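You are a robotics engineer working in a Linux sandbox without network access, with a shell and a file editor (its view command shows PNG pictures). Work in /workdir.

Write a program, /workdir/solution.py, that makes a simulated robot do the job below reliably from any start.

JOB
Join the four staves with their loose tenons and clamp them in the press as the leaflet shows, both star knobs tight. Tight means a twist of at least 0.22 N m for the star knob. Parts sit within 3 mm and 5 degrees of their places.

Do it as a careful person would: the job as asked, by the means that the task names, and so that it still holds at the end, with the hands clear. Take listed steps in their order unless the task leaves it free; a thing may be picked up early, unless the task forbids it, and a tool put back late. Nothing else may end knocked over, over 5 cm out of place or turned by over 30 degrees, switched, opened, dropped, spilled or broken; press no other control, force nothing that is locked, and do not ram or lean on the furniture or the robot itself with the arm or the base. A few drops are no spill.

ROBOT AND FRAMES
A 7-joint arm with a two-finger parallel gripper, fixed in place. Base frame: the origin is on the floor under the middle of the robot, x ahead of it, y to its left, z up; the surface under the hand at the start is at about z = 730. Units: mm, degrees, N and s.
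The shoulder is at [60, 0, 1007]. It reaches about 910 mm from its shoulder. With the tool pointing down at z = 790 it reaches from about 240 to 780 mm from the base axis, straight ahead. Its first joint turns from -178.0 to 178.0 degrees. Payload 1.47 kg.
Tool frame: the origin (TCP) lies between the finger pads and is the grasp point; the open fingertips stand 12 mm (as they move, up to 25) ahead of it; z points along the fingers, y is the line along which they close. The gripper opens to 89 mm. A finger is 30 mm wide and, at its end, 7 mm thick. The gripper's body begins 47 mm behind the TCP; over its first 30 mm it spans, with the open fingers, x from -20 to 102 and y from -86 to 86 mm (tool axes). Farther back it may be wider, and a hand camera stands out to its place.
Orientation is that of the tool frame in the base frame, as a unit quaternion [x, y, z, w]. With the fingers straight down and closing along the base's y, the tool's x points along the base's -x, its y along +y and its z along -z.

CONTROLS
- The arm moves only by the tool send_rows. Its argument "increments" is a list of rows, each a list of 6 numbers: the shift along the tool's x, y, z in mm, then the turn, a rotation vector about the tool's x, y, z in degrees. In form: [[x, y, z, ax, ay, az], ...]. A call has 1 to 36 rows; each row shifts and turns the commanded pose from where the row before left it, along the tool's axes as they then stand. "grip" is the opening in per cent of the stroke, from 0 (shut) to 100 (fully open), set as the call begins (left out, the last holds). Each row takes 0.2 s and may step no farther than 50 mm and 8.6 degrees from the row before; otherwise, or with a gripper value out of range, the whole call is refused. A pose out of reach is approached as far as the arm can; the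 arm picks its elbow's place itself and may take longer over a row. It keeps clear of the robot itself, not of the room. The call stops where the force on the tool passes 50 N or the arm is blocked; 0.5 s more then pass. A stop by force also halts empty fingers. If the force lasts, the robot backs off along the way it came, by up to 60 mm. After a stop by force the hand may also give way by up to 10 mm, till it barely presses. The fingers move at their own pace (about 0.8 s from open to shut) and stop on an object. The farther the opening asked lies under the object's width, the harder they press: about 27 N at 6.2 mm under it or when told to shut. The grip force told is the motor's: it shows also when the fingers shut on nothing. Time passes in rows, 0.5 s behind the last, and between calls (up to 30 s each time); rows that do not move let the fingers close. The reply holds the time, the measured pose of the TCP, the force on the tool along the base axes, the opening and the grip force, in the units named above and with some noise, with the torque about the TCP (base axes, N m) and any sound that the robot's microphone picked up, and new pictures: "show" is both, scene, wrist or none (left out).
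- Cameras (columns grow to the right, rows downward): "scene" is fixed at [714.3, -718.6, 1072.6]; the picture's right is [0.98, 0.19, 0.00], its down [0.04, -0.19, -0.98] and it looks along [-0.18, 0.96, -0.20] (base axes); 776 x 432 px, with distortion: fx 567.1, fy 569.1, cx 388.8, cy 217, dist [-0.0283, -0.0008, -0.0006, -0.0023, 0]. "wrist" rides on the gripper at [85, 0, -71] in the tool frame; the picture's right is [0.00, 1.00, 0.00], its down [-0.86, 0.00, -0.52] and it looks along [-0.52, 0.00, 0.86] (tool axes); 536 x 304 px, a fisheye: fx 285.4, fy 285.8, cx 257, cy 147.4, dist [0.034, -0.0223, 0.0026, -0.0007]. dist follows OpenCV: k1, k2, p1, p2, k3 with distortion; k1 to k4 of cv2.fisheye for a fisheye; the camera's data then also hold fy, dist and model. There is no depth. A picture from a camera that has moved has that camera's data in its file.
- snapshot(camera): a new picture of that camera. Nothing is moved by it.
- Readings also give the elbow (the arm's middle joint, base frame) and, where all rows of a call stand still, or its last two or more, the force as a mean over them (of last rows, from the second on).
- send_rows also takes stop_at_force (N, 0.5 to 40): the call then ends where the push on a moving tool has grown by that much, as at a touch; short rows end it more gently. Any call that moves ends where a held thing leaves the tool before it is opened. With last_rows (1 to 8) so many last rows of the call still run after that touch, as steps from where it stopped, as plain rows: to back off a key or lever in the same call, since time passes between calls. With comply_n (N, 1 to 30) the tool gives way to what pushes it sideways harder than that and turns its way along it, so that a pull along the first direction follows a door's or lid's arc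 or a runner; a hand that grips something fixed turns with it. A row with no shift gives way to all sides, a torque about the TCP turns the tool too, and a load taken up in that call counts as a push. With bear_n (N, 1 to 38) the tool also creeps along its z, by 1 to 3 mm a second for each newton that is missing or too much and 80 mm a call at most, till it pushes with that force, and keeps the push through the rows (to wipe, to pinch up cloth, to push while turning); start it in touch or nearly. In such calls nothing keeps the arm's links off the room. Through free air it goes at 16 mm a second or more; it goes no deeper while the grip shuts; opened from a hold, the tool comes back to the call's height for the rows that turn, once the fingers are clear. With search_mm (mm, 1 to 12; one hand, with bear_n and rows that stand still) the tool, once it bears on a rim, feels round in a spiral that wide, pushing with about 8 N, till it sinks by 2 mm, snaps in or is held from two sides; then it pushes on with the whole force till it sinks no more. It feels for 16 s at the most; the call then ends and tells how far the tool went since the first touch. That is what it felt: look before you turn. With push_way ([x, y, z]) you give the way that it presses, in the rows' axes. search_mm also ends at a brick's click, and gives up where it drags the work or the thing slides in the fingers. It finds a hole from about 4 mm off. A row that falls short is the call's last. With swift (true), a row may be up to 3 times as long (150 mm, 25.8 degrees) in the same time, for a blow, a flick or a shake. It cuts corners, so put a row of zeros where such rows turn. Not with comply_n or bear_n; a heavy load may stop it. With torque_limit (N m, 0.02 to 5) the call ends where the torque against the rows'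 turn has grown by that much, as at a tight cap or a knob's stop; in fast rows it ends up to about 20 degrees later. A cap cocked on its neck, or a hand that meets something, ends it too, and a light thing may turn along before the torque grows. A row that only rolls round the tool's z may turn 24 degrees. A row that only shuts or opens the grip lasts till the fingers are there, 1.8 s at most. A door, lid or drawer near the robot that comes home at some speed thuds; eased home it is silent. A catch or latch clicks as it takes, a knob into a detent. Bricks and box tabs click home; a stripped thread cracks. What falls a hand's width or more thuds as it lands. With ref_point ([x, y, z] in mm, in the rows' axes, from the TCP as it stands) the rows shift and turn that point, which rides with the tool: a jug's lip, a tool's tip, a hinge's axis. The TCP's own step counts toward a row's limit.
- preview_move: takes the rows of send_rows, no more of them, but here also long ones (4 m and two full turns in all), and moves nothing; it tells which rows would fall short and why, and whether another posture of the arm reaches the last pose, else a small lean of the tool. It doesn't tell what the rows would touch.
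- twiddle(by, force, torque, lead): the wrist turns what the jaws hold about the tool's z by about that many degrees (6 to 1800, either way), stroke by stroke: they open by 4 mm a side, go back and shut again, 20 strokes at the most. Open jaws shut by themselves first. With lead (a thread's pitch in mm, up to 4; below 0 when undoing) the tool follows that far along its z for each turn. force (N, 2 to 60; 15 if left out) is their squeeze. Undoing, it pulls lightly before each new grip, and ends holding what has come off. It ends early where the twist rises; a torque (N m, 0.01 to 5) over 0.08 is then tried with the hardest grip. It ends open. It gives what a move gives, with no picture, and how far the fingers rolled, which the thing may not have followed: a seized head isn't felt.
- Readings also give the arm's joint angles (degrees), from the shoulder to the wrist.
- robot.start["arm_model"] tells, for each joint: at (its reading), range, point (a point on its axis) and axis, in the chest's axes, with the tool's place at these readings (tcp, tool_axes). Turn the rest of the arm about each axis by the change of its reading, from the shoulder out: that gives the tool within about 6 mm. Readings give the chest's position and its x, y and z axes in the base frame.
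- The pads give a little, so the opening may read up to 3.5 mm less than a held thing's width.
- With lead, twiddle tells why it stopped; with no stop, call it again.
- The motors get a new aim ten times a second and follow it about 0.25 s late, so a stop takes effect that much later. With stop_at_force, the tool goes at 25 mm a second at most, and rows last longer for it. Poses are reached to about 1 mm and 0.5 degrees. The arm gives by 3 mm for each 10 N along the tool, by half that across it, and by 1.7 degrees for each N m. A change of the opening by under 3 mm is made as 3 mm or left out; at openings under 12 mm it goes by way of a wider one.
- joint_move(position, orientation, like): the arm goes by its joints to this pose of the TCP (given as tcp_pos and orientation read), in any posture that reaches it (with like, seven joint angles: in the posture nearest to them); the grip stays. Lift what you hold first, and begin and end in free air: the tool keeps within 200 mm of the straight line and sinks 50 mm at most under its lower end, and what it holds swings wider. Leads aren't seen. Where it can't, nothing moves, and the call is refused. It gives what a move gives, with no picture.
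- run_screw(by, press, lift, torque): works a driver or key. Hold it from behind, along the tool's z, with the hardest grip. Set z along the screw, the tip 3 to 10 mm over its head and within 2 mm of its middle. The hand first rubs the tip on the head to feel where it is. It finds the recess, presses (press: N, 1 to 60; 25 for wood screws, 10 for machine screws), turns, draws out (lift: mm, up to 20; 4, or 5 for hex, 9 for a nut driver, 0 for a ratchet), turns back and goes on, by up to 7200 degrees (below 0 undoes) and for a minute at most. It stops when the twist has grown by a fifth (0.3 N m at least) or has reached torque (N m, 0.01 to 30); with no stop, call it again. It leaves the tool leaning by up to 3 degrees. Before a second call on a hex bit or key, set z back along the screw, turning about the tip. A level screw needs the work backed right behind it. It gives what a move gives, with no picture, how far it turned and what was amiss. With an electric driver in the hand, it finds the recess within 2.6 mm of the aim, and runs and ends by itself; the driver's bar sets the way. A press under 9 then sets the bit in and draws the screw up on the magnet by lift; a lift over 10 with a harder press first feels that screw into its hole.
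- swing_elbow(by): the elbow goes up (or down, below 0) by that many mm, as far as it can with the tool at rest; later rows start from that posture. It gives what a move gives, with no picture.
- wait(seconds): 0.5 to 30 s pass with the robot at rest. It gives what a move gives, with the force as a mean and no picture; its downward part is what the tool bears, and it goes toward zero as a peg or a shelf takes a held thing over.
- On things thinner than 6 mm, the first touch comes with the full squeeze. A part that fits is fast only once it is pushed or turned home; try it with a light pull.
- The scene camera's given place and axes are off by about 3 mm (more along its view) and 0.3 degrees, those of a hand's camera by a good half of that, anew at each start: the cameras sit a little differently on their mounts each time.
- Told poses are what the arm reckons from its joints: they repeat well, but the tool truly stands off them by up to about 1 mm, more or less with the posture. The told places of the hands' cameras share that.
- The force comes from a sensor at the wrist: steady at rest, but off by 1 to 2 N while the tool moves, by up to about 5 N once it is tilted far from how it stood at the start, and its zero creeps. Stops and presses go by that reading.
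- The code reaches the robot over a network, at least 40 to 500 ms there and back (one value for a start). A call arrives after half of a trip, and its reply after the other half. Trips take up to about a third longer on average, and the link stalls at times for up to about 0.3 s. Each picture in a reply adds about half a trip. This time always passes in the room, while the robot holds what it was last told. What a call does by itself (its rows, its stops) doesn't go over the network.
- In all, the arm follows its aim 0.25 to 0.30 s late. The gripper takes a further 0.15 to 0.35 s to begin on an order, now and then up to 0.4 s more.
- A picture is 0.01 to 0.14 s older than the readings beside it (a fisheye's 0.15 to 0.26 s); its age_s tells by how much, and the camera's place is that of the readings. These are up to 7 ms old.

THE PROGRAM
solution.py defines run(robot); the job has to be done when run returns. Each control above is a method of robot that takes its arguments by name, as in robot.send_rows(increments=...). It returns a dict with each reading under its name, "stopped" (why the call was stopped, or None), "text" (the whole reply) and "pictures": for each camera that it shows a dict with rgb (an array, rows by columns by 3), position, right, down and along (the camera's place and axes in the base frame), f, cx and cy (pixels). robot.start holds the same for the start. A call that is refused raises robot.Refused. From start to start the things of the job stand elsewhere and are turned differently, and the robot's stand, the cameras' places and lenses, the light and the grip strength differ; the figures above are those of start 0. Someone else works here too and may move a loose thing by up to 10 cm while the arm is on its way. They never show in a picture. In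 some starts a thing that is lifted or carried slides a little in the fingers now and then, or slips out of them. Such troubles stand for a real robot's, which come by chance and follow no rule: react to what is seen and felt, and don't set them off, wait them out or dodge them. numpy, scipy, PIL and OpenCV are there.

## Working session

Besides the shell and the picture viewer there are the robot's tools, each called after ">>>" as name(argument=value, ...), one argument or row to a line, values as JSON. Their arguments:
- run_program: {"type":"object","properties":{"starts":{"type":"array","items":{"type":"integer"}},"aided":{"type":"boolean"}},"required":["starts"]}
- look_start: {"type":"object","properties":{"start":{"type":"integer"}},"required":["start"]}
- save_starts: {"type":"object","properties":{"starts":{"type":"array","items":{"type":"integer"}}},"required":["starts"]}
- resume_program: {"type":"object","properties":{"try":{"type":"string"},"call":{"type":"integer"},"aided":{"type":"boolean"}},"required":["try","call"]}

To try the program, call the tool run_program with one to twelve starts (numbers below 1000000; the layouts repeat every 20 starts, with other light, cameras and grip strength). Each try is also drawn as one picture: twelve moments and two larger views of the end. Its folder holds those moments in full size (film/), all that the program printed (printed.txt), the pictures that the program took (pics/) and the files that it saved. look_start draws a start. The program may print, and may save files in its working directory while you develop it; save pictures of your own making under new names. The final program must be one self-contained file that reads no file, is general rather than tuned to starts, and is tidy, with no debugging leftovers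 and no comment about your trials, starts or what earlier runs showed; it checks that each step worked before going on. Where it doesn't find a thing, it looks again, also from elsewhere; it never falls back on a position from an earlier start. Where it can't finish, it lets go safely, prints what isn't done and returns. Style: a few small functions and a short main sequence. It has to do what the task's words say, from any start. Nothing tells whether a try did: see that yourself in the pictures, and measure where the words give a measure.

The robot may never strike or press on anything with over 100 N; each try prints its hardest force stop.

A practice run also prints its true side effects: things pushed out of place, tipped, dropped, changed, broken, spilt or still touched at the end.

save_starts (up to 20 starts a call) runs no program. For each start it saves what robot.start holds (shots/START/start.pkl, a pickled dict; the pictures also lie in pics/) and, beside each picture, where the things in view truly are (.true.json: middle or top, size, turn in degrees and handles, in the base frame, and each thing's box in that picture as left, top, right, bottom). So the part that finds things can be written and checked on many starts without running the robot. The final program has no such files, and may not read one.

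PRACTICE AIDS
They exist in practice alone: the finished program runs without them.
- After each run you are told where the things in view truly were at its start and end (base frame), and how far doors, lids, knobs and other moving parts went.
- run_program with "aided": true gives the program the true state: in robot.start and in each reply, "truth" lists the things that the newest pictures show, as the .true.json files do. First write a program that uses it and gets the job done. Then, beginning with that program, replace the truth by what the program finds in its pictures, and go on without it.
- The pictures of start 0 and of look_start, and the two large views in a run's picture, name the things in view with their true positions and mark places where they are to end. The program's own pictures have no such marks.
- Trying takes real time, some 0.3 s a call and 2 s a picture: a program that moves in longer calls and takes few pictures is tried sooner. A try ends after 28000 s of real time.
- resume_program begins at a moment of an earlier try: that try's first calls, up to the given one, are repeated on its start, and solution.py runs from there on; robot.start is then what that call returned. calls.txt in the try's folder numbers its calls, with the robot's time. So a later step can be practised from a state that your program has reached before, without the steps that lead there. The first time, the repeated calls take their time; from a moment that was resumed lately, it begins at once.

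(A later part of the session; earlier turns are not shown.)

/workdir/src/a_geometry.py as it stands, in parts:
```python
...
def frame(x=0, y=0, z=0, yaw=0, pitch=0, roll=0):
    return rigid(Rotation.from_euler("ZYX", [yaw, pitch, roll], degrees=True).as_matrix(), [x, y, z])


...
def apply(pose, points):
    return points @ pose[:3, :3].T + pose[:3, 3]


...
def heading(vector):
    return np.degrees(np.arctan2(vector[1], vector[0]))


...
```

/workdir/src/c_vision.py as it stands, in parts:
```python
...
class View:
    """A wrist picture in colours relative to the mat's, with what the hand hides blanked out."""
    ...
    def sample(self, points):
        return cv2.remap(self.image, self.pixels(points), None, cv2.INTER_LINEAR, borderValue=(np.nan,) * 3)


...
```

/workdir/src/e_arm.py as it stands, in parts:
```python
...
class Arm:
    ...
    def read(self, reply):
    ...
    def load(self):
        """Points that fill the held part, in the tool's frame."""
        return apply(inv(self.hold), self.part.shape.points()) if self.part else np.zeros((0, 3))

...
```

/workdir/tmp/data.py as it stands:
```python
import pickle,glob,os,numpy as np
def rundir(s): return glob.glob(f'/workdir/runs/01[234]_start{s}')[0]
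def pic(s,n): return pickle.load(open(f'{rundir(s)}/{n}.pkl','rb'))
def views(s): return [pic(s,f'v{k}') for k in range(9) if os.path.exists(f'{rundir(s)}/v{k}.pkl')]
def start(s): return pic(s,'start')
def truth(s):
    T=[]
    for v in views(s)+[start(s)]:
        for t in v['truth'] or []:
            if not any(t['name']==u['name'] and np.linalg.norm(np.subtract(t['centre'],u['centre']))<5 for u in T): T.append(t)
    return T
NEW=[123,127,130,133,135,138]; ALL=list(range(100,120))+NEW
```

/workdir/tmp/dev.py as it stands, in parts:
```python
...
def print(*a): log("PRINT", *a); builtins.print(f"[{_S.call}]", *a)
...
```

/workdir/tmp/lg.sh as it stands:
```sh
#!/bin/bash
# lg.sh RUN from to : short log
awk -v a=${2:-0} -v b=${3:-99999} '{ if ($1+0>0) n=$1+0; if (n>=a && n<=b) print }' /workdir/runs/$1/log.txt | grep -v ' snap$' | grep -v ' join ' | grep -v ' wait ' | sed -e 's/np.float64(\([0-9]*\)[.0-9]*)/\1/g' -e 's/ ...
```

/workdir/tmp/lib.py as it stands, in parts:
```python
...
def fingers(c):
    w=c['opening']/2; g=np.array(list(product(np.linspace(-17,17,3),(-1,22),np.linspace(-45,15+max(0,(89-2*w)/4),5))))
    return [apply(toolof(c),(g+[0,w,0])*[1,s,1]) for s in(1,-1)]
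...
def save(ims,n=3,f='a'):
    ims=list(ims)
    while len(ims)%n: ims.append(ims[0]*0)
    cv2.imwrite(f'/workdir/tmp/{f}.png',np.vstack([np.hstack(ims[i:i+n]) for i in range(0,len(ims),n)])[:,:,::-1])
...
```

```bash
cd /workdir; cat src/h_*.py; cat tmp/dev.py; cat tmp/lib.py
```

```text
# ---------------------------------------------------------------- handling the parts

HOVER = 90
THREAD_PITCH, THREAD_TRAVEL = 1.25, 8
CLOSING_TORQUE = 0.35


def descend(arm, tool, **options):
    """Come down from the travelling height to hover over a pose of the tool."""
    way = way_up(arm, tool, arm.load())
    hover = way[0] if arm.part else drawn_in(arm, raised(tool, HOVER))
    if arm.part and arm.part.shape.long and arm.pose[:3, 2] @ tool[:3, 2] < 0.8:
        arm.go(drawn_in(arm, raised(arm.pose, STRAIGHT_LIFT)))
    arm.swing(way[-1])
    arm.go(*(pose for pose in way[-2::-1] if pose[2, 3] > hover[2, 3]), hover, **options)


def ascend(arm):
    if apply(arm.pose, np.r_[hand_points(0), arm.load()])[:, 2].min() < TRAVEL_HEIGHT - 20:
        arm.go(*way_up(arm, arm.pose, arm.load()))


def close_on(arm, things, part, grasp):
    """Check the part's place from close by, and shut the fingers on it. Returns the tool's pose in its frame."""
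    descend(arm, part.pose @ grasp.face @ grasp.hold, grip=100 * grasp.opening / STROKE)
    landmark = part.base if part.name == "tenon" and part.base else part
    expect(correct([arm.look()], things, landmark), f"the {landmark.name} is not where it was seen")
    tool = part.pose @ grasp.face @ grasp.hold
    arm.go(raised(tool, 40))
    arm.glide(tool, step=5, stop_at_force=8)
    expect(apart(arm.pose, tool) < 3, f"the fingers were held up over the {part.name}")
    arm.grip(0)
    expect(abs(arm.opening - grasp.width) < 3, f"the fingers did not close on the {part.name} properly")
    return settled(grasp.face, inv(part.pose @ grasp.face) @ arm.pose)


def take(arm, things, part, grasp):
    arm.hold, arm.part = close_on(arm, things, part, grasp), part
    arm.glide(raised(arm.pose, 20), step=7)
    ascend(arm)
    part.base = None


def carry(arm, things, goals):
    """Bring the held part over the handiest of some goals. Returns that goal, or None if the hand fits at none."""
    part = arm.part
    goal = easiest_goal(arm, part, arm.hold, round(arm.opening), goals, besides(things, part))[1]
    if goal is not None:
        part.pose = goal
        descend(arm, goal @ arm.hold)
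    return goal


def let_go(arm):
    """Open the fingers, draw them back and rise until the part shows below them."""
    arm.part = None
    arm.grip(arm.opening + RELEASE)
    back = arm.pose @ frame(z=-25)
    arm.go(back, raised(back, 35), drawn_in(arm, raised(back, HOVER - 25)))


def set_aside(arm, things):
    """Put the held part down on the mat, in the handiest posture that the hold allows."""
    part = arm.part
    expect(any(carry(arm, things, goals) is not None for goals in resting_poses(part, besides(things, part))),
           f"there is no place to put the {part.name} down")
    arm.glide(raised(part.pose @ arm.hold, -6), step=4, stop_at_force=5)
    let_go(arm)
    ascend(arm)


def seat(arm, tool):
    """Lower the held part until the tool has this pose; where it lands on a rim, feel for the way in."""
    arm.glide(raised(tool, -4), step=4, stop_at_force=8)
    for width in (4, 4, 6):
        start = arm.pose
        if (start - tool)[2, 3] > 2:
            arm.send([STILL] * 3, bear_n=12, search_mm=width, push_way=(-start[2, :3]).tolist())
            if (start - arm.pose)[2, 3] < 2 < (arm.pose - tool)[2, 3]:
                arm.glide(raised(arm.pose, 3), raised(start, 3))
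                arm.glide(raised(start, -3), step=2, stop_at_force=8)
    expect(abs((arm.pose - tool)[2, 3]) < 3 and apart(arm.pose, tool) < 10, f"the {arm.part.name} did not go in")


def goal_of(things, step):
    return named(things, "press").pose @ frame(step.x, 0, step.z)


def confirm(views, things, part, step):
    """Whether a part is seen in its place in the press; if so, it belongs to the press from now on."""
    press = named(things, "press")
    correct(views, things, press)
    goal = goal_of(things, step)
    if part.name == "knob":
        goal = frame(*goal[:3, 3], heading(part.pose[:, 0]))
    met, pose = refit(views, part.shape, goal)
    if fills_hole(views, goal) if part.name == "tenon" else met > SEEN and apart(pose, goal) < 3.5:
        part.pose, part.base = goal, press
    return part.base is press


def install(arm, things, part, step):
    """Fit the held part, let go of it and see that it sits in its place."""
    watch_press(arm, things)
    goal = carry(arm, things, alike(part, goal_of(things, step)))
    expect(goal is not None, f"the hand cannot bring the {part.name} to its place")
    if not part.shape.long:
        offset = inv(goal_of(things, step)) @ goal
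        correct([arm.look()], things, named(things, "press"))
        goal = goal_of(things, step) @ offset
        arm.go(raised(goal @ arm.hold, 45))
    seat(arm, goal @ arm.hold)
    let_go(arm)
    views = [arm.look()]
    ascend(arm)
    expect(confirm(views, things, part, step), f"the {part.name} does not sit in its place")


def rearrange(arm, things, part):
    """Move a part that lies awkwardly, so that it lies handier."""
    others = besides(things, part)
    choices = (easiest_grasp(arm, part, goals, others) for goals in resting_poses(part, others))
    grasp = next(filter(None, choices), None)
    expect(grasp, f"the hand cannot get at the {part.name}")
    take(arm, things, part, grasp)
    set_aside(arm, things)


def assemble(arm, things, step):
    """Fetch the part of a step and fit it."""
    press = named(things, "press")
    loose = [thing for thing in things if thing.name == step.part and thing.base is not press]
    part = min(loose, key=lambda thing: apart(thing.pose, goal_of(things, step)))
    if apart(part.pose, goal_of(things, step)) < 45:
        locate(arm, things, press)
        if confirm(look_at(arm, part.pose), things, part, step):
            return
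    for _ in range(5):
        if not part.base or not fills_hole(locate(arm, things, part.base), part.pose):
            part.base = None
            locate(arm, things, part)
        goals = alike(part, goal_of(things, step)) if tilt(part.pose) < 15 or not part.shape.round else []
        if grasp := easiest_grasp(arm, part, goals, besides(things, part), 40):
            take(arm, things, part, grasp)
            return install(arm, things, part, step)
        rearrange(arm, things, part)
    raise Trouble(f"the {part.name} does not come to lie handily")


def tighten(arm, things, step):
    """Turn a knob down its rod, stroke by stroke, until it resists with the closing torque."""
    watch_press(arm, things)
    knob = min((thing for thing in things if thing.name == "knob"), key=lambda thing: apart(thing.pose, goal_of(things, step)))
    plain = [(arm.solve(knob.pose @ grasp.face @ grasp.hold), grasp) for grasp in grasps(knob.shape) if grasp.cost == 0]
    hold = close_on(arm, things, knob, min(plain, key=lambda pair: np.inf if pair[0] is None else pair[0][6])[1])
    for _ in range(12):
        start, count = arm.angles[6], 3 * int((170 - arm.angles[6]) / 60)
        arm.send([[0, 0, 1, 0, 0, 0]] + [[0, 0, THREAD_PITCH / 18, 0, 0, 20]] * count + [STILL], torque_limit=CLOSING_TORQUE)
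        sunk, tight = THREAD_PITCH * (arm.angles[6] - start) / 360, "torque" in arm.stopped
        knob.pose = frame(*knob.pose[:3, 3] - [0, 0, sunk], heading((arm.pose @ inv(hold))[:, 0]))
        arm.grip(knob.shape.length + RELEASE)
        if tight:
            break
        arm.send([[0, 0, -1, 0, 0, 0]] + [[0, 0, 0, 0, 0, -20]] * count + [STILL])
        arm.grip(0)
    ascend(arm)
    expect(tight and (goal_of(things, step) - knob.pose)[2, 3] > THREAD_TRAVEL - 3, "a knob is not down and tight yet")


def free_hand(arm, things):
    """Bring the hand up, empty; a part that it holds is put down on the mat."""
    if arm.squeezing and not arm.part:
        arm.grip(arm.opening + RELEASE)
    ascend(arm)
    if arm.part:
        set_aside(arm, things)


def persevere(arm, things, task, *details):
    """Carry out a task, taking it up again after trouble. Returns whether it is done."""
    for _ in range(8):
        try:
            free_hand(arm, things)
            task(arm, things, *details)
            return True
        except Trouble as trouble:
            print(trouble)
    with suppress(Trouble):
        free_hand(arm, things)
    return False


def run(robot):
    arm, things = Arm(robot), []
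    tasks = [(survey,), *((assemble, step) for step in JOB), *((tighten, step) for step in JOB[-2:] * 2)]
    while tasks and persevere(arm, things, *tasks[0]):
        tasks.pop(0)
    for task, *steps in tasks:
        print("not done:", task.__name__, *(step.part for step in steps))


# ================================================================ DEV ONLY
import pickle, time, traceback, builtins
np.set_printoptions(precision=1, suppress=True, linewidth=200)
_LOG = open("log.txt", "w")
_NAME = {'walnut stave':'walnut','maple stave':'maple','cherry stave':'cherry','beech stave':'beech','clamp bar':'bar','nylon spacer':'spacer','star knob':'knob','panel press':'press','tenon block':'block','loose tenon':'tenon'}
class _S: arm = None; things = None; n = 0; truth = None; call = 0; t = 0; depth = 0
def log(*a): builtins.print(*a, file=_LOG, flush=True)
def print(*a): log("PRINT", *a); builtins.print(f"[{_S.call}]", *a)
def _p(pose): return f"{pose[:3,3]} y{heading(pose[:,0]):.1f} t{tilt(pose):.1f}"
def _true(name, pose):
    c = apply(pose, np.array([0, 0, -SHAPES[name].height / 2]))
    ts = [t for t in _S.truth or [] if _NAME.get(t['name']) == name]
    if not ts: return "T-"
    t = min(ts, key=lambda t: norm(c - t['centre']))
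    return f"T{t['centre']} y{t['yaw']} t{t['tilt']} d(local){pose[:3,:3].T @ (t['centre'] - c)}"
class _Proxy:
    def __init__(s, robot): s._r = robot; s.start = robot.start; s.Refused = robot.Refused; pickle.dump(robot.start, open("start.pkl", "wb"))
    def __getattr__(s, name):
        def call(**k):
            _S.call += 1
            try: o = getattr(s._r, name)(**k)
            except Exception as e: log(_S.call, name, "EXC", e); raise
            if o.get("truth") is not None: _S.truth = o["truth"]
            if name == "snapshot":
                a = _S.arm; pic = dict(o["pictures"][k["camera"]]); pic.update(tool=a.pose, opening=a.opening, truth=o.get("truth"), mount=a.mount, hold=a.hold if a.part else None, held=a.part and a.part.name, tcp=a.pose[:3,3], R=a.pose[:3,:3])
                pickle.dump(pic, open(f"s{_S.call:04d}.pkl", "wb")); log(f"  {_S.call} snap", *([a.part.name, _true(a.part.name, a.pose @ inv(a.hold))] if a.part else []))
            else:
                ex = [l for l in o['text'].split('\n') if l and l.split(':')[0] not in ('time','tcp_pos','orientation','ft_force','moment','opening','finger_force','joint angles','elbow','chest position','chest axes',"joints allow a turn about the tool's z of", "stopped")]
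                opts = {x: y for x, y in k.items() if x not in ('increments', 'position', 'orientation', 'like', 'seconds', 'push_way')}
                err = np.array(o['tcp_pos']) - _S.arm.aim[:3, 3] if _S.arm else ''
                if name != "wait" or ex: log(f"  {_S.call} {name[:4]}{len(k.get('increments', '')) or ''} {opts or ''} t{o['time']:.0f} {o['tcp_pos']} e{err} F{o['ft_force']} M{o['moment']} op{o['opening']} J3 {o['joint angles'][2]} J7 {o['joint angles'][6]}", o['stopped'] or '', *ex)
            return o
        return call
def _wrap(name, say):
    f = globals()[name]
    def g(*a, **k):
        t0 = time.process_time()
        r = f(*a, **k); s = say(r, *a, **k)
        if s: log(f"{name}: {s} ({time.process_time()-t0:.1f}s)")
        return r
    globals()[name] = g
def _enter(name, say):
    f = globals()[name]
    def g(*a, **k):
        log(f"> {name} {say(*a, **k)} @call {_S.call}"); return f(*a, **k)
    globals()[name] = g
_shape_name = lambda shape: next(n for n, s in SHAPES.items() if s.colour is shape.colour)
_find0 = find
def find(*a, **k):
    _S.depth += 1
    try: return _find0(*a, **k)
    finally: _S.depth -= 1
_wrap("find", lambda r, views, name, *a: f"{name} " + ("None" if r[1] is None else f"met {r[0]:.2f} " + _p(r[1]) + " " + _true(name, r[1])))
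_wrap("refit", lambda r, views, shape, guess: not _S.depth and f"{_shape_name(shape)} met {r[0]:.2f} {_p(r[1])} moved {to_row(inv(guess) @ r[1])[[0,1,2,5]]} {_true(_shape_name(shape), r[1])}")
_wrap("easiest_grasp", lambda r, arm, part, *a: "None" if r is None else f"cost {r.cost:.1f} face {r.face[:3,2].round()} lean {180-tilt(r.hold):.0f} at {r.hold[:3,3]} open {r.opening:.0f}")
_wrap("calibrate", lambda r, arm, press: f"{to_row(arm.mount).round(2).tolist()} {_p(press.pose)} {_true('press', press.pose)}")
_wrap("darkness_of_holes", lambda r, *a: abs(r) < 0.1 and f"{r:.2f}")
_enter("locate", lambda arm, things, thing: thing.name)
_enter("seat", lambda arm, tool: f"{arm.part.name} tool goal {tool[:3,3]}")
_enter("set_aside", lambda *a: "")
_persevere0 = persevere
def persevere(arm, things, task, *a):
    log(f"==== {task.__name__} {a} @call {_S.call}")
    pickle.dump((arm.mount, [(t.name, t.pose, things.index(t.base) if t.base else None) for t in things]), open(f"state{_S.call:04d}.pkl", "wb"))
    return _persevere0(arm, things, task, *a)
_init0 = Arm.__init__
def _init(s, robot): _init0(s, robot); _S.arm = s
Arm.__init__ = _init
_run0 = run
def run(robot):
    try: _run0(_Proxy(robot)); log("END")
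    except Exception as e: log(traceback.format_exc()); builtins.print("CRASH", _S.call, repr(e))
import sys,glob; sys.path.insert(0,'/workdir/tmp')
from data import *
exec(''.join(open(f).read() for f in sorted(glob.glob('/workdir/src/[a-z]_*.py'))))
np.set_printoptions(precision=2,suppress=True,linewidth=200)
NAME={'walnut stave':'walnut','maple stave':'maple','cherry stave':'cherry','beech stave':'beech','clamp bar':'bar','nylon spacer':'spacer','star knob':'knob','panel press':'press','tenon block':'block','loose tenon':'tenon','striped board parts board':'mat','striped board leaflet':'leaflet'}
def tpose(t):
    z=782 if t['name']=='panel press' else t['foot_top_z'][1]
    if t['tilt']>10: z=t['centre'][2]
    return frame(*t['centre'][:2],z,t['yaw'])
def toolof(c): return rigid(c['R'],c['tcp'])
def fingers(c):
    w=c['opening']/2; g=np.array(list(product(np.linspace(-17,17,3),(-1,22),np.linspace(-45,15+max(0,(89-2*w)/4),5))))
    return [apply(toolof(c),(g+[0,w,0])*[1,s,1]) for s in(1,-1)]
def V(c): return View(c,fingers(c),np.eye(4))
def draw(c,items,mount=np.eye(4),k=3,crop=None):
    v=View(c,[],np.eye(4)); im=cv2.resize(c['rgb'],None,fx=k,fy=k,interpolation=cv2.INTER_CUBIC); im=(255*(im/255)**.7).astype(np.uint8)
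    for shape,pose in items:
        M=inv(v.camera@mount)@pose; P,T,A,B=shape.edges.transpose(1,0,2); r=P-inv(M)[:3,3]; seen=np.minimum((r*A).sum(1),(r*B).sum(1))<0
        q=(v.pixels(apply(M,P[seen]))+.5)*k-.5
        for x,y in q: cv2.circle(im,(int(x*16),int(y*16)),16,(255,0,0),-1,cv2.LINE_AA,4)
    if crop:
        x,y=q.mean(0).astype(int); im=cv2.getRectSubPix(im,(crop,crop),(float(x),float(y)))
    return im
def save(ims,n=3,f='a'):
    ims=list(ims)
    while len(ims)%n: ims.append(ims[0]*0)
    cv2.imwrite(f'/workdir/tmp/{f}.png',np.vstack([np.hstack(ims[i:i+n]) for i in range(0,len(ims),n)])[:,:,::-1])
_M={}
def mountof(s):
    if s not in _M:
        P0=tpose([t for t in truth(s) if t['name']=='panel press'][0])
        vs=[V(pic(s,n)) for n in('c00','c01','c02','c10','c11','c12')] if s in NEW else [V(c) for c in views(s)]
        _M[s]=fit(vs,SHAPES['press'],P0,[5,5,2,.01,.01,2,2,2,2,.2,.2,.2] if s in NEW else [.7,.7,.5,.01,.01,.1,2,2,2,.2,.2,.2],(8,6,4,3,2,2,2))[2]
    return _M[s]
def VM(s,c):
    v=V(c); v.camera=v.camera@mountof(s); return v
def snap(run,n): return pickle.load(open(f'/workdir/runs/{run}/s{n:04d}.pkl','rb'))
def snaps(run): return sorted(int(f[-8:-4]) for f in glob.glob(f'/workdir/runs/{run}/s[0-9]*.pkl'))
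def state(run,n):
    k=max(int(f[-8:-4]) for f in glob.glob(f'/workdir/runs/{run}/state*.pkl') if int(f[-8:-4])<n)
    mount,L=pickle.load(open(f'/workdir/runs/{run}/state{k:04d}.pkl','rb')); th=[Thing(l[0],l[1]) for l in L]
    for t,l in zip(th,L): t.base=th[l[2]] if l[2] is not None else None
    return th
def VS(c):
    w=c['opening']; finger=lattice((-17,17),(w/2-1,w/2+22),(-45,fingertip(w)+2)); hid=[apply(c['tool'],finger*[1,s,1]) for s in(1,-1)]
    if c['held']: hid.append(apply(c['tool'],apply(inv(c['hold']),SHAPES[c['held']].points())*[1,1.2,1]))
    return View(c,hid,c['mount'])
def tr(c,name,pose):
    ts=[t for t in c['truth'] if NAME.get(t['name'])==name]
    if not ts: return None
    m=apply(pose,np.array([0,0,-SHAPES[name].height/2])); t=min(ts,key=lambda t:norm(m-t['centre']))
    d=pose[:3,:3].T@(t['centre']-m)
    if name=='press': d[2]-=93
    return np.r_[d,(t['yaw']-heading(pose[:,0])+90)%180-90]
```

```bash
cd /workdir; tmp/lg.sh 016_start203 385 412 | cut -c1-260; echo; tmp/lg.sh 016_start207 362 392 | cut -c1-260
```

```text
 385 snap spacer T[507.0 326.0 1007.0] y-44.0 t0 d[-0.1 0.7 -0.4]
refit: press met 0.59 [505.5 188.6 781.8] y-90.1 t0.0 moved [-0.5 -0.3 0. 0.1] T[505.0 190.0 854.0] y-90.0 t0 d[-1.4 -0.5 93.2]
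 386 send2 t760 [499.6 326.7 1017.0] e[-0.2 0.1 0.6] F[0.0 -0.1 -0.1] M[0.01 0.01 -0.01] op23.6 J7 33.6 
> seat spacer tool goal [499.8 326.6 971.4] @call 386
 387 send14 {stop_at_force: 8} t763 [500.6 327.2 996.0] e[0.8 0.6 28.6] F[0.2 0.0 0.0] M[0.0 0.02 -0.01] op23.6 J7 33.4 STOP9 the force on the tool change
 388 send3 {bear_n: 12 search_mm: 4} t769 [498.3 327.5 970.6] e[-2.3 0.3 -25.4] F[-0.3 -0.3 1.1] M[0.02 0.0 -0.01] op22.9 J7 33.3 STOP3 it sank and bears again or 
 389 send1 {grip: 41.46067415730337} t771 [498.3 327.7 970.6] e[0. 0.2 0. ] F[0.0 -0.1 -0.1] M[0.01 0.01 -0.01] op37.3 J7 33.3 
 390 send4 t772 [502.0 328.6 1059.8] e[-0.2 1.1 -0.5] F[0.1 -0.1 -0.2] M[0.02 0.01 -0.01] op37.3 J7 34.5 
refit: press met 0.60 [505.2 188.6 781.8] y-90.2 t0.0 moved [0.1 -0.4 0. -0.1] T[505.0 190.0 854.0] y-90.0 t0 d[-1.4 -0.2 93.2]
refit: spacer met 0.73 [503.8 326.3 951.8] y-90.1 t0.0 moved [0.3 -1.8 0. 0.1] T[504.0 328.0 947.0] y-37.0 t0 d[-1.7 0.2 0.2]
==== assemble (Step(part=spacer x=138 z=170),) @call 392
> locate spacer @call 392
find: spacer met 0.77 [788.3 -39.6 739.8] y-90.4 t0.0 T[788.0 -37.0 735.0] y-16.0 t0 d[-2.6 -0.3 0.2] (2.3s)
easiest_grasp: cost 2.5 face [0. 0. 1.] lean 10 at [1.2 0. 19.5] open 46 (1.5s)
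 400 send6 {grip: 51} t793 [759.6 -31.3 1021.1] e[-27.6 7.7 171.8] F[-2.5 -1.2 5.5] M[0.05 0.05 -0.08] op47.2 J7 30.1 STOP4 the force on the tool passed
PRINT the hand was held up on its way
 401 send6 t795 [770.5 -25.6 1066.0] e[30.9 4.8 -15.1] F[-24.1 3.1 5.6] M[-0.43 -2.93 -0.56] op46.1 J7 33.0 STOP3 the force on the tool passed
PRINT the hand was held up on its way
> locate spacer @call 401
PRINT the arm was held up on its way
> locate spacer @call 402
PRINT the arm was held up on its way
> locate spacer @call 403
find: spacer met 0.79 [788.5 -39.6 739.8] y-90.1 t0.0 T[788.0 -37.0 735.0] y-16.0 t0 d[-2.6 -0.5 0.2] (2.0s)
easiest_grasp: cost 2.5 face [0. 0. 1.] lean 10 at [1.2 0. 19.5] open 46 (1.7s)
 411 send6 {grip: 51} t816 [754.8 -37.2 1025.4] e[-32.6 1.8 176.1] F[-0.3 -1.0 3.9] M[0.16 0.05 0.02] op46.1 J7 28.3 STOP3 the force on the tool passed
PRINT the hand was held up on its way
 412 send6 t817 [753.1 -36.7 1063.3] e[18.3 -0.6 -22.1] F[0.0 -0.4 1.0] M[0.07 0.04 0.0] op46.1 J7 27.6 out of reach approached as far as the arm can: row 2 (row 2: the arm is stretched; short by 21.0 mm and 0.0 degrees) stops so far: 5 the hardest at 85 N

 363 send4 t683 [456.2 140.0 1010.1] e[0. 0.5 0.4] F[-0.2 0.0 -1.9] M[-0.02 -0.01 -0.02] op32.0 J7 -70.0 
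> seat bar tool goal [456.2 139.5 949.7] @call 363
 364 send17 {stop_at_force: 8} t686 [456.8 139.1 982.3] e[0.6 -0.4 36.6] F[-0.1 -0.1 0.5] M[-0.03 -0.04 -0.03] op32.0 J7 -70.4 STOP9 the force on the tool change
 365 send3 {bear_n: 12 search_mm: 4} t693 [455.1 139.2 949.0] e[-1.7 0.1 -33.3] F[-0.7 0.2 -0.1] M[-0.02 -0.02 -0.03] op32.0 J7 -68.4 STOP3 it sank and bears again or 
 366 send1 {grip: 51.68539325842696} t694 [455.2 139.2 949.0] e[0.1 0. 0. ] F[-0.5 -0.1 -0.4] M[0.0 -0.05 -0.01] op46.4 J7 -68.4 
 367 send4 t696 [455.6 140.3 1039.2] e[0.5 0.1 0.2] F[-0.3 -0.2 -0.4] M[0.01 -0.03 -0.02] op46.4 J7 -68.8 
refit: press met 0.31 [455.4 140. 782.1] y-90.1 t0.0 moved [-0.3 -0.8 0. 0.3] T[455.0 140.0 854.0] y-90.0 t0 d[-0. -0.4 92.9]
refit: bar met 0.46 [455.1 140.2 942.1] y-90.1 t0.0 moved [-0.6 -1.1 -0. 0.3] T[455.0 139.0 931.0] y90.0 t0 d[1.2 -0.1 -0.1]
==== assemble (Step(part=spacer x=-138 z=170),) @call 369
> locate spacer @call 369
find: spacer met 0.77 [687.6 14.5 740.1] y-90.3 t0.0 T[687.0 15.0 735.0] y111.0 t0 d[-0.5 -0.6 -0.1] (2.3s)
easiest_grasp: cost 0.0 face [0. 0. 1.] lean 0 at [-0. 0. 17.2] open 46 (0.5s)
 377 send6 {grip: 51} t710 [687.1 15.6 953.5] e[-0.5 1.1 106.2] F[0.7 0.3 -0.2] M[-0.03 0.05 0.0] op46.4 J7 -87.8 STOP4 the force on the tool passed
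PRINT the hand was held up on its way
 378 send6 t712 [688.0 15.3 1062.1] e[0.9 -0.3 12.1] F[-0.7 -0.3 0.9] M[0.03 -0.08 0.0] op46.4 J7 -87.9 stops so far: 1 the hardest at 50 N
 379 send2 t713 [686.5 15.5 1038.5] e[-0.6 -0.1 -11.5] F[-0.2 -0.1 -0.7] M[-0.01 -0.03 -0.01] op46.4 J7 -87.9 stops so far: 1 the hardest at 50 N
PRINT the hand was held up on its way
> locate spacer @call 379
find: spacer met 0.77 [687.7 14.7 740.1] y-89.6 t0.0 T[687.0 15.0 735.0] y111.0 t0 d[-0.3 -0.7 -0.1] (2.0s)
easiest_grasp: cost 0.0 face [0. 0. 1.] lean 0 at [-0. 0. 17.2] open 46 (0.4s)
 387 send6 {grip: 51} t725 [688.5 13.8 1023.4] e[0.8 -0.9 176.1] F[-1.0 0.6 1.5] M[-0.05 -0.06 0.0] op46.4 J7 -89.7 STOP3 the force on the tool passed
PRINT the hand was held up on its way
 388 send6 t728 [688.6 14.3 1082.3] e[0.1 0.5 -1.1] F[0.0 -0.1 -0.8] M[0.0 0.0 -0.02] op46.4 J7 -89.4 
> locate spacer @call 388
```

```bash
cd /workdir; ls runs/016_start203 | grep -v pkl; ls runs/016_start203/film; cat runs/016_start203/printed.txt | tail -30 | cut -c1-300
```

```text
calls.txt
film
film.png
log.txt
pics
printed.txt
solution.py
00_0s.png
01_23s.png
02_68s.png
03_126s.png
04_164s.png
05_208s.png
06_275s.png
07_345s.png
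08_431s.png
09_535s.png
10_722s.png
11_863s.png
[400] the hand was held up on its way
[401] the hand was held up on its way
[402] the arm was held up on its way
[403] the arm was held up on its way
[411] the hand was held up on its way
[421] the hand was held up on its way
[432] the hand was held up on its way
[433] the hand was held up on its way
[433] not done: assemble spacer
[433] not done: assemble knob
[433] not done: assemble knob
[433] not done: tighten knob
[433] not done: tighten knob
[433] not done: tighten knob
[433] not done: tighten knob
```

View /workdir/runs/016_start203/film.png

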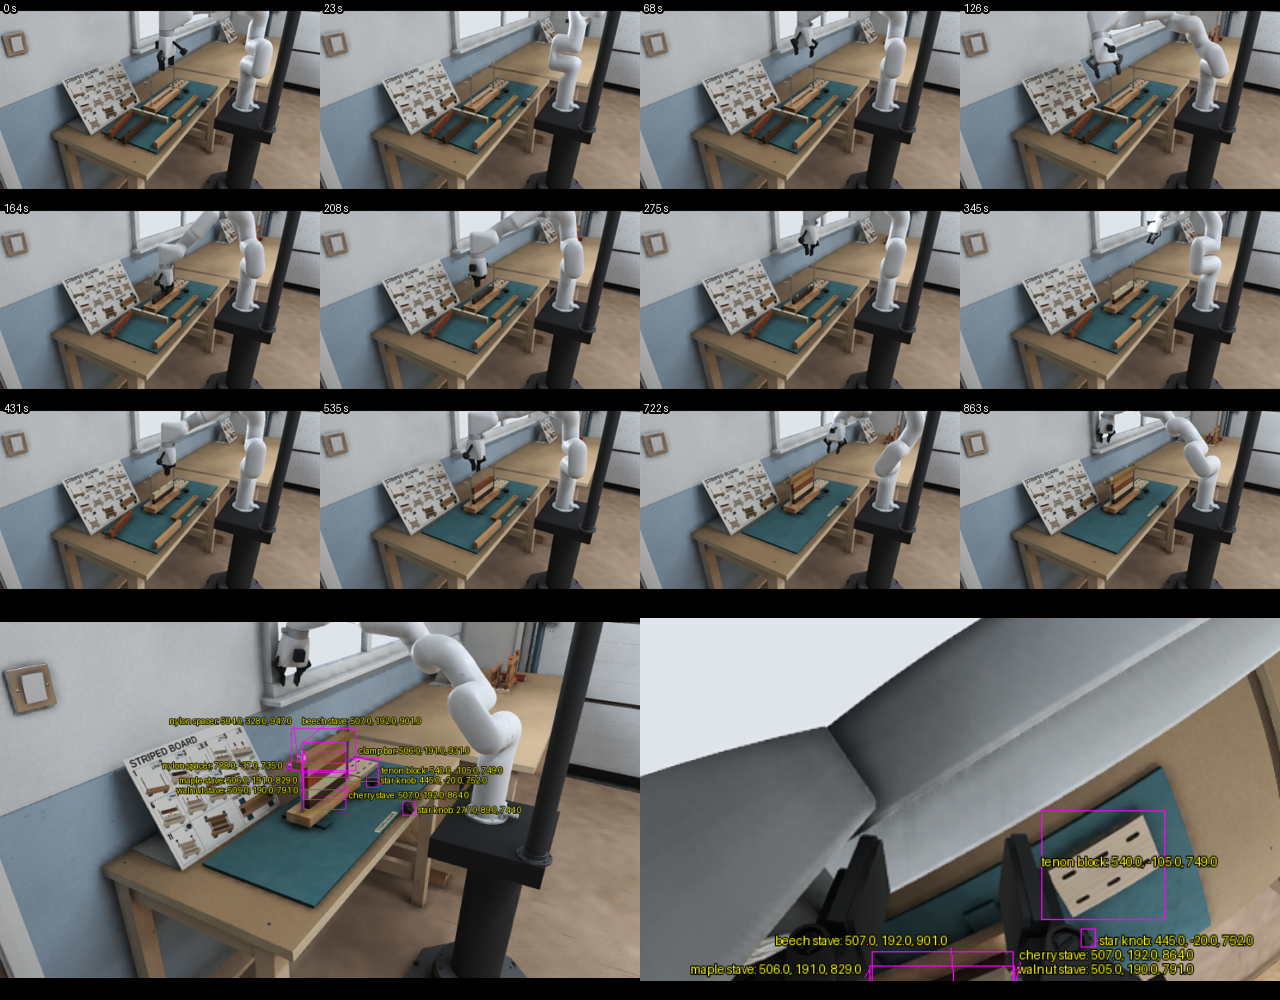

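```bash
cd /workdir; grep -E '^ +(39[2-9]|40[0-3]|41[01]) ' runs/016_start203/log.txt | cut -c1-420; echo; grep -E '^ +(37[0-9]|38[5-8]) ' runs/016_start207/log.txt | cut -c1-420; python -c "
import pickle,numpy as np
s=pickle.load(open('runs/016_start203/start.pkl','rb')); print(s['arm_model'])"
```

```text
  392 snap
  393 join  t778 [670.1, -0.2, 1054.6] e[ 0.1 -0.1  0.4] F[-0.1, -1.5, 1.9] M[0.04, -0.01, -0.03] op37.3 J3 4.3 J7 -101.3 
  394 wait  t779 [670.0, -0.3, 1054.6] e[ 0.  -0.2  0.4] F[-0.2, -1.4, 1.7] M[0.05, -0.02, -0.03] op37.3 J3 4.3 J7 -101.2  mean force: [-0.25, -1.38, 1.75]
  395 snap
  396 join  t782 [658.7, -114.6, 1054.5] e[-0.1  1.8  0.3] F[-0.3, -1.5, 1.9] M[0.06, 0.0, -0.01] op37.3 J3 0.9 J7 -102.1 
  397 wait  t783 [658.6, -114.5, 1054.4] e[-0.2  1.9  0.2] F[-0.2, -1.6, 2.0] M[0.06, 0.02, -0.01] op37.3 J3 0.9 J7 -102.1  mean force: [-0.22, -1.54, 2.05]
  398 snap
  399 join  t791 [747.2, -35.2, 1052.6] e[-0.1  1.7  0.4] F[0.0, -0.8, 0.6] M[0.11, 0.03, 0.0] op37.3 J3 -1.6 J7 28.7 
  400 send6 {'grip': np.float64(51.68539325842696)} t793 [759.6, -31.3, 1021.1] e[-27.6   7.7 171.8] F[-2.5, -1.2, 5.5] M[0.05, 0.05, -0.08] op47.2 J3 -2.0 J7 30.1 stopped in row 4: the force on the tool passed its limit at 58 N (the readings are from after the stop); the commanded pose is now the measured one stops so far: 1, the hardest at 58 N stopped in row 4: the force on the tool passed its limit at 58 N (the r
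  401 send6  t795 [770.5, -25.6, 1066.0] e[ 30.9   4.8 -15.1] F[-24.1, 3.1, 5.6] M[-0.43, -2.93, -0.56] op46.1 J3 -2.5 J7 33.0 stopped in row 3: the force on the tool passed its limit at 85 N (the readings are from after the stop); the commanded pose is now the measured one out of reach, approached as far as the arm can: row 2 (row 2: the arm is stretched; short by 11.0 mm and 0.0 degrees) stops so far: 2, the hardes
  402 join  t796 [771.7, -27.8, 1066.7] e[101.7 -28.1  12.5] F[0.2, -1.2, -4.5] M[0.09, -0.07, 0.03] op46.1 J3 -1.9 J7 31.1 the force on the tool passed its limit at 60 N (the readings are from after the stop); the commanded pose is now the measured one stops so far: 3, the hardest at 85 N
  403 join  t799 [718.4, -35.9, 1049.0] e[ 48.4 -36.2  -5.2] F[-7.0, 1.4, 2.5] M[-0.17, -0.83, 0.27] op46.1 J3 -0.2 J7 -35.8 the force on the tool passed its limit at 50 N (the readings are from after the stop); the commanded pose is now the measured one stops so far: 4, the hardest at 85 N
  410 join  t814 [747.2, -36.7, 1052.3] e[-0.3  0.1  0.1] F[-0.2, -0.8, 0.5] M[0.13, -0.01, 0.01] op46.1 J3 -2.3 J7 28.1  stops so far: 4, the hardest at 85 N
  411 send6 {'grip': np.float64(51.68539325842696)} t816 [754.8, -37.2, 1025.4] e[-32.6   1.8 176.1] F[-0.3, -1.0, 3.9] M[0.16, 0.05, 0.02] op46.1 J3 -2.3 J7 28.3 stopped in row 3: the force on the tool passed its limit at 50 N (the readings are from after the stop); the commanded pose is now the measured one stops so far: 5, the hardest at 85 N stopped in row 3: the force on the tool passed its limit at 50 N (the re

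  370 join  t700 [666.9, 53.4, 1054.4] e[-0.8  0.4  0.2] F[0.0, -0.1, -0.3] M[0.02, 0.01, -0.02] op46.4 J3 0.7 J7 -102.2 
  371 wait  t701 [666.9, 53.5, 1054.2] e[-0.8  0.5  0. ] F[0.0, -0.1, -0.5] M[0.03, 0.01, -0.02] op46.4 J3 0.7 J7 -102.2  mean force: [-0.06, -0.09, -0.44]
  372 snap
  373 join  t703 [664.2, -81.6, 1054.5] e[-0.2  1.1  0.3] F[-0.4, -0.5, 0.0] M[0.03, -0.04, -0.03] op46.4 J3 0.6 J7 -102.3 
  374 wait  t704 [664.3, -82.4, 1054.0] e[-0.1  0.3 -0.2] F[-0.1, -0.1, -0.6] M[0.03, 0.0, -0.03] op46.4 J3 0.6 J7 -102.3  mean force: [-0.03, -0.04, -0.46]
  375 snap
  376 join  t709 [687.0, 15.6, 1050.1] e[-0.6  1.1  0.1] F[-0.3, 0.1, -0.7] M[-0.01, -0.03, -0.02] op46.4 J3 0.8 J7 -88.1 
  377 send6 {'grip': np.float64(51.68539325842696)} t710 [687.1, 15.6, 953.5] e[ -0.5   1.1 106.2] F[0.7, 0.3, -0.2] M[-0.03, 0.05, 0.0] op46.4 J3 1.1 J7 -87.8 stopped in row 4: the force on the tool passed its limit at 50 N (the readings are from after the stop); the commanded pose is now the measured one stops so far: 1, the hardest at 50 N stopped in row 4: the force on the tool passed its limit at 50 N (the readi
  378 send6  t712 [688.0, 15.3, 1062.1] e[ 0.9 -0.3 12.1] F[-0.7, -0.3, 0.9] M[0.03, -0.08, 0.0] op46.4 J3 1.5 J7 -87.9  stops so far: 1, the hardest at 50 N
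  379 send2  t713 [686.5, 15.5, 1038.5] e[ -0.6  -0.1 -11.5] F[-0.2, -0.1, -0.7] M[-0.01, -0.03, -0.01] op46.4 J3 1.5 J7 -87.9  stops so far: 1, the hardest at 50 N
  385 snap
  386 join  t724 [687.8, 13.8, 1049.6] e[ 0.1 -0.9 -0.4] F[-0.4, 0.0, -0.6] M[-0.01, -0.05, -0.01] op46.4 J3 -2.2 J7 -89.7  stops so far: 1, the hardest at 50 N
  387 send6 {'grip': np.float64(51.68539325842696)} t725 [688.5, 13.8, 1023.4] e[  0.8  -0.9 176.1] F[-1.0, 0.6, 1.5] M[-0.05, -0.06, 0.0] op46.4 J3 -2.1 J7 -89.7 stopped in row 3: the force on the tool passed its limit at 50 N (the readings are from after the stop); the commanded pose is now the measured one stops so far: 2, the hardest at 50 N stopped in row 3: the force on the tool passed its limit at 50 N (the re
  388 send6  t728 [688.6, 14.3, 1082.3] e[ 0.1  0.5 -1.1] F[0.0, -0.1, -0.8] M[0.0, 0.0, -0.02] op46.4 J3 -1.7 J7 -89.4  mean force: [-0.42, -0.05, -0.5] stops so far: 2, the hardest at 50 N
{'at': [41.58, -0.93, 0.27, 106.87, 0.0, 74.04, -138.16], 'range': [[-175.0, 175.0], [-116.0, 118.0], [-175.0, 175.0], [-3.0, 181.0], [-175.0, 175.0], [-95.0, 178.0], [-175.0, 175.0]], 'point': [[60.0, 0.0, 0.0], [60.0, 0.0, 0.0], [56.4, -3.2, 293.0], [95.5, 31.9, 293.8], [356.7, 265.8, 274.3], [356.7, 265.8, 274.3], [413.4, 316.5, 177.3]], 'axis': [[0.0, 0.0, 1.0], [-0.6637, 0.748, 0.0], [-0.0121, -0.0108, 0.9999], [-0.6672, 0.7449, -0.0001], [0.7163, 0.6415, -0.2746], [-0.6672, 0.7449, 0.0], [0.0003, 0.0002, -1.0]], 'slides': [False, False, False, False, False, False, False], 'tcp': [413.4, 316.6, 27.5], 'tool_axes': [[-1.0, -0.0003, -0.0003], [-0.0003, 1.0, 0.0002], [0.0003, 0.0002, -1.0]]}
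```

View /workdir/runs/016_start207/film.png

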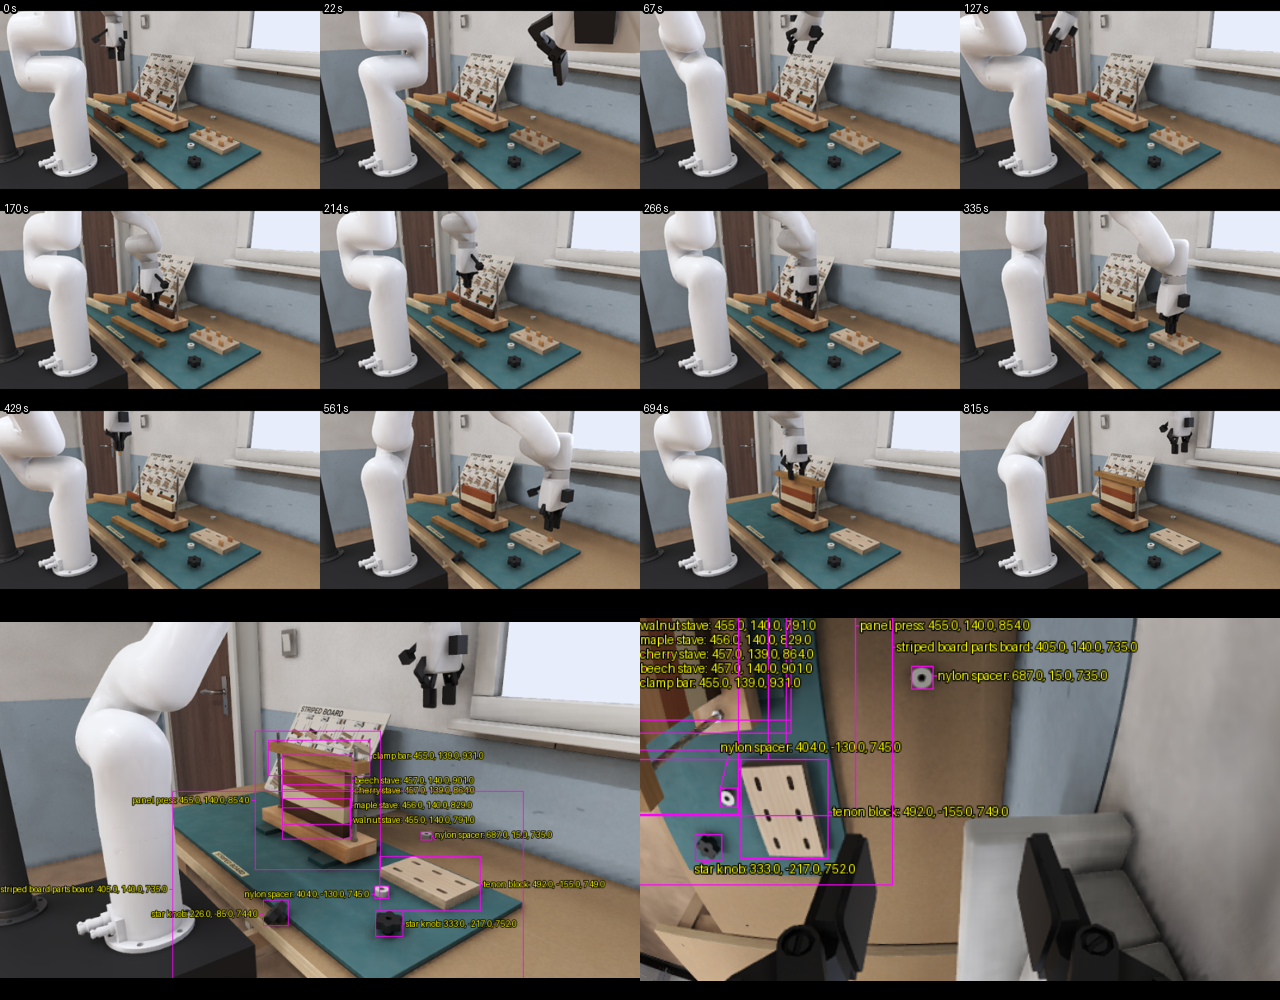

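View /workdir/runs/016_start205/film.png

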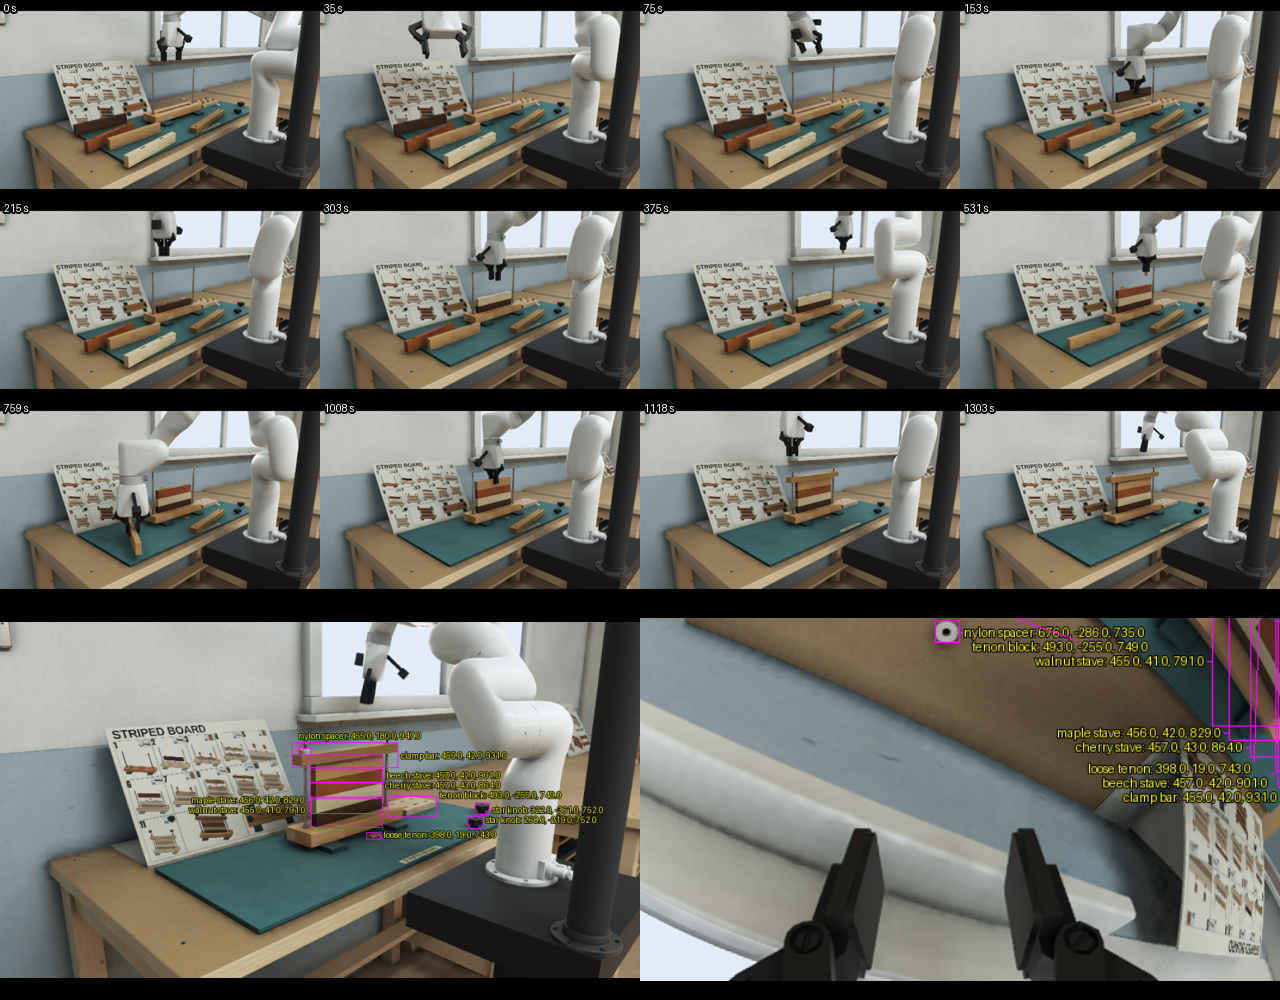

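```bash
cd /workdir; cat tmp/data.py; cat > tmp/w1.py <<'E'
from lib import *
ims=[]
for s in range(100,120):
    T=truth(s); mt=[t for t in T if 'parts board' in t['name']][0]; pr=[t for t in T if t['name']=='panel press'][0]
    M=frame(*mt['centre'][:2],730,mt['yaw'])
    if M[:2,1]@M[:2,3]<0: M=M@frame(yaw=180)
    out=[]
    for t in T:
        if t['name'] in('nylon spacer','star knob') or 'leaflet' in t['name']:
            p=apply(inv(M),np.array(t['centre'],float)); out.append(f"{t['name'].split()[-1][:2]}({p[0]:.0f},{p[1]:.0f})"+('t' if t['tilt']>10 else ''))
    print(s,M[:2,3].round(),round(heading(M[:,0])),*out)
    pts=apply(M,np.dstack(np.meshgrid(np.arange(-640,640,4),np.arange(600,-260,-4),[0])))
    tot=0;w=1e-9
    for c in views(s):
        v=View(c,fingers(c),np.eye(4)); q=np.float32(apply(inv(v.camera),pts)); col=v.sample(q)
        ww=np.isfinite(col[...,0])*(400/norm(q,axis=2))**8
        tot=tot+np.nan_to_num(col)*ww[...,None]; w=w+ww
    im=np.clip(tot/w[...,None]*[56,89,95],0,255).astype(np.uint8).copy()
    for vv in(300,400,500): cv2.line(im,(0,(600-vv)//4),(12,(600-vv)//4),(255,0,0)); cv2.line(im,(154,(600-vv)//4),(166,(600-vv)//4),(255,0,0))
    cv2.putText(im,str(s),(270,20),0,.6,(255,255,0),2)
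    ims.append(im)
save(ims,4)
E
cd tmp; python w1.py
```

```text
import pickle,glob,os,numpy as np
def rundir(s): return glob.glob(f'/workdir/runs/01[234]_start{s}')[0]
def pic(s,n): return pickle.load(open(f'{rundir(s)}/{n}.pkl','rb'))
def views(s): return [pic(s,f'v{k}') for k in range(9) if os.path.exists(f'{rundir(s)}/v{k}.pkl')]
def start(s): return pic(s,'start')
def truth(s):
    T=[]
    for v in views(s)+[start(s)]:
        for t in v['truth'] or []:
            if not any(t['name']==u['name'] and np.linalg.norm(np.subtract(t['centre'],u['centre']))<5 for u in T): T.append(t)
    return T
NEW=[123,127,130,133,135,138]; ALL=list(range(100,120))+NEWTraceback (most recent call last):
  File "/workdir/tmp/w1.py", line 4, in <module>
    T=truth(s); mt=[t for t in T if 'parts board' in t['name']][0]; pr=[t for t in T if t['name']=='panel press'][0]
                   ~~~~~~~~~~~~~~~~~~~~~~~~~~~~~~~~~~~~~~~~~~~~^^^
IndexError: list index out of range
```

```bash
cd /workdir/tmp; python - <<'E'
s=open('w1.py').read()
s=s.replace("""mt=[t for t in T if 'parts board' in t['name']][0]; pr=[t for t in T if t['name']=='panel press'][0]
    M=frame(*mt['centre'][:2],730,mt['yaw'])
    if M[:2,1]@M[:2,3]<0: M=M@frame(yaw=180)
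""","""pr=[t for t in T if t['name']=='panel press'][0]
    M=frame(*pr['centre'][:2],730,pr['yaw'])
    if M[:2,1]@M[:2,3]<0: M=M@frame(yaw=180)
    M=M@frame(0,-50)
""")
open('w1.py','w').write(s)
E
python w1.py
```

```text
100 [471. 244.] -45 sp(42,-156) sp(306,-40) kn(204,-31) kn(346,259)
101 [405.  40.] -90 sp(187,-101) sp(107,257) kn(411,158) kn(283,-87) le(-255,288)
102 [435. 280.] -45 sp(112,162) sp(380,-21) kn(422,95) kn(419,-141)
103 [455. 190.] -90 sp(193,-178) sp(227,333) kn(210,-10) kn(101,-178)t
104 [471. 315.] -45 sp(238,-137) sp(412,-58) kn(374,-2) kn(78,-175)
105 [405.  40.] -90 sp(319,12) sp(326,271) kn(401,-83) kn(259,-137) le(-223,289)
106 [455. -60.] -90 sp(99,-180) sp(284,253) kn(203,-60) kn(288,-27) le(-266,290)
107 [405. 140.] -90 sp(270,-1) sp(125,282) kn(357,-72) kn(225,-179)t
108 [435. 280.] -45 sp(69,203) sp(416,-90) kn(208,-15) kn(273,-87) le(-264,288)
109 [471. 315.] -45 sp(300,-42) sp(378,-111) kn(-66,-159) kn(397,-2)
110 [ 455. -160.] -90 sp(97,-172)t sp(362,-62) kn(316,-117) kn(331,229) le(-242,293)
111 [455. -60.] -90 sp(189,-12) sp(233,8) kn(398,-34) kn(404,276) le(-266,290)
112 [ 455. -110.] -90 sp(405,117) sp(215,235) kn(137,-163) kn(289,-3) le(-219,292)
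113 [365. 350.] -45 sp(192,-93) sp(414,42) kn(11,-182)t kn(363,-98)
114 [455. -10.] -90 sp(-40,-182) sp(412,93) kn(328,-19) kn(222,-67) le(-291,279)
115 [435. 350.] -45 sp(374,-178) kn(400,180)t kn(284,-127) sp(415,78)
116 [400. 315.] -45 sp(407,-60) sp(86,-163) kn(422,-156) kn(419,3)
117 [400. 315.] -45 sp(188,97) sp(407,-61) kn(218,-96) kn(408,21)
118 [435. 280.] -45 sp(279,-176)t kn(10,-162) kn(353,-41) sp(404,132)
119 [506. 280.] -45 sp(324,225) sp(387,-182) kn(265,-51) kn(429,-49)
```

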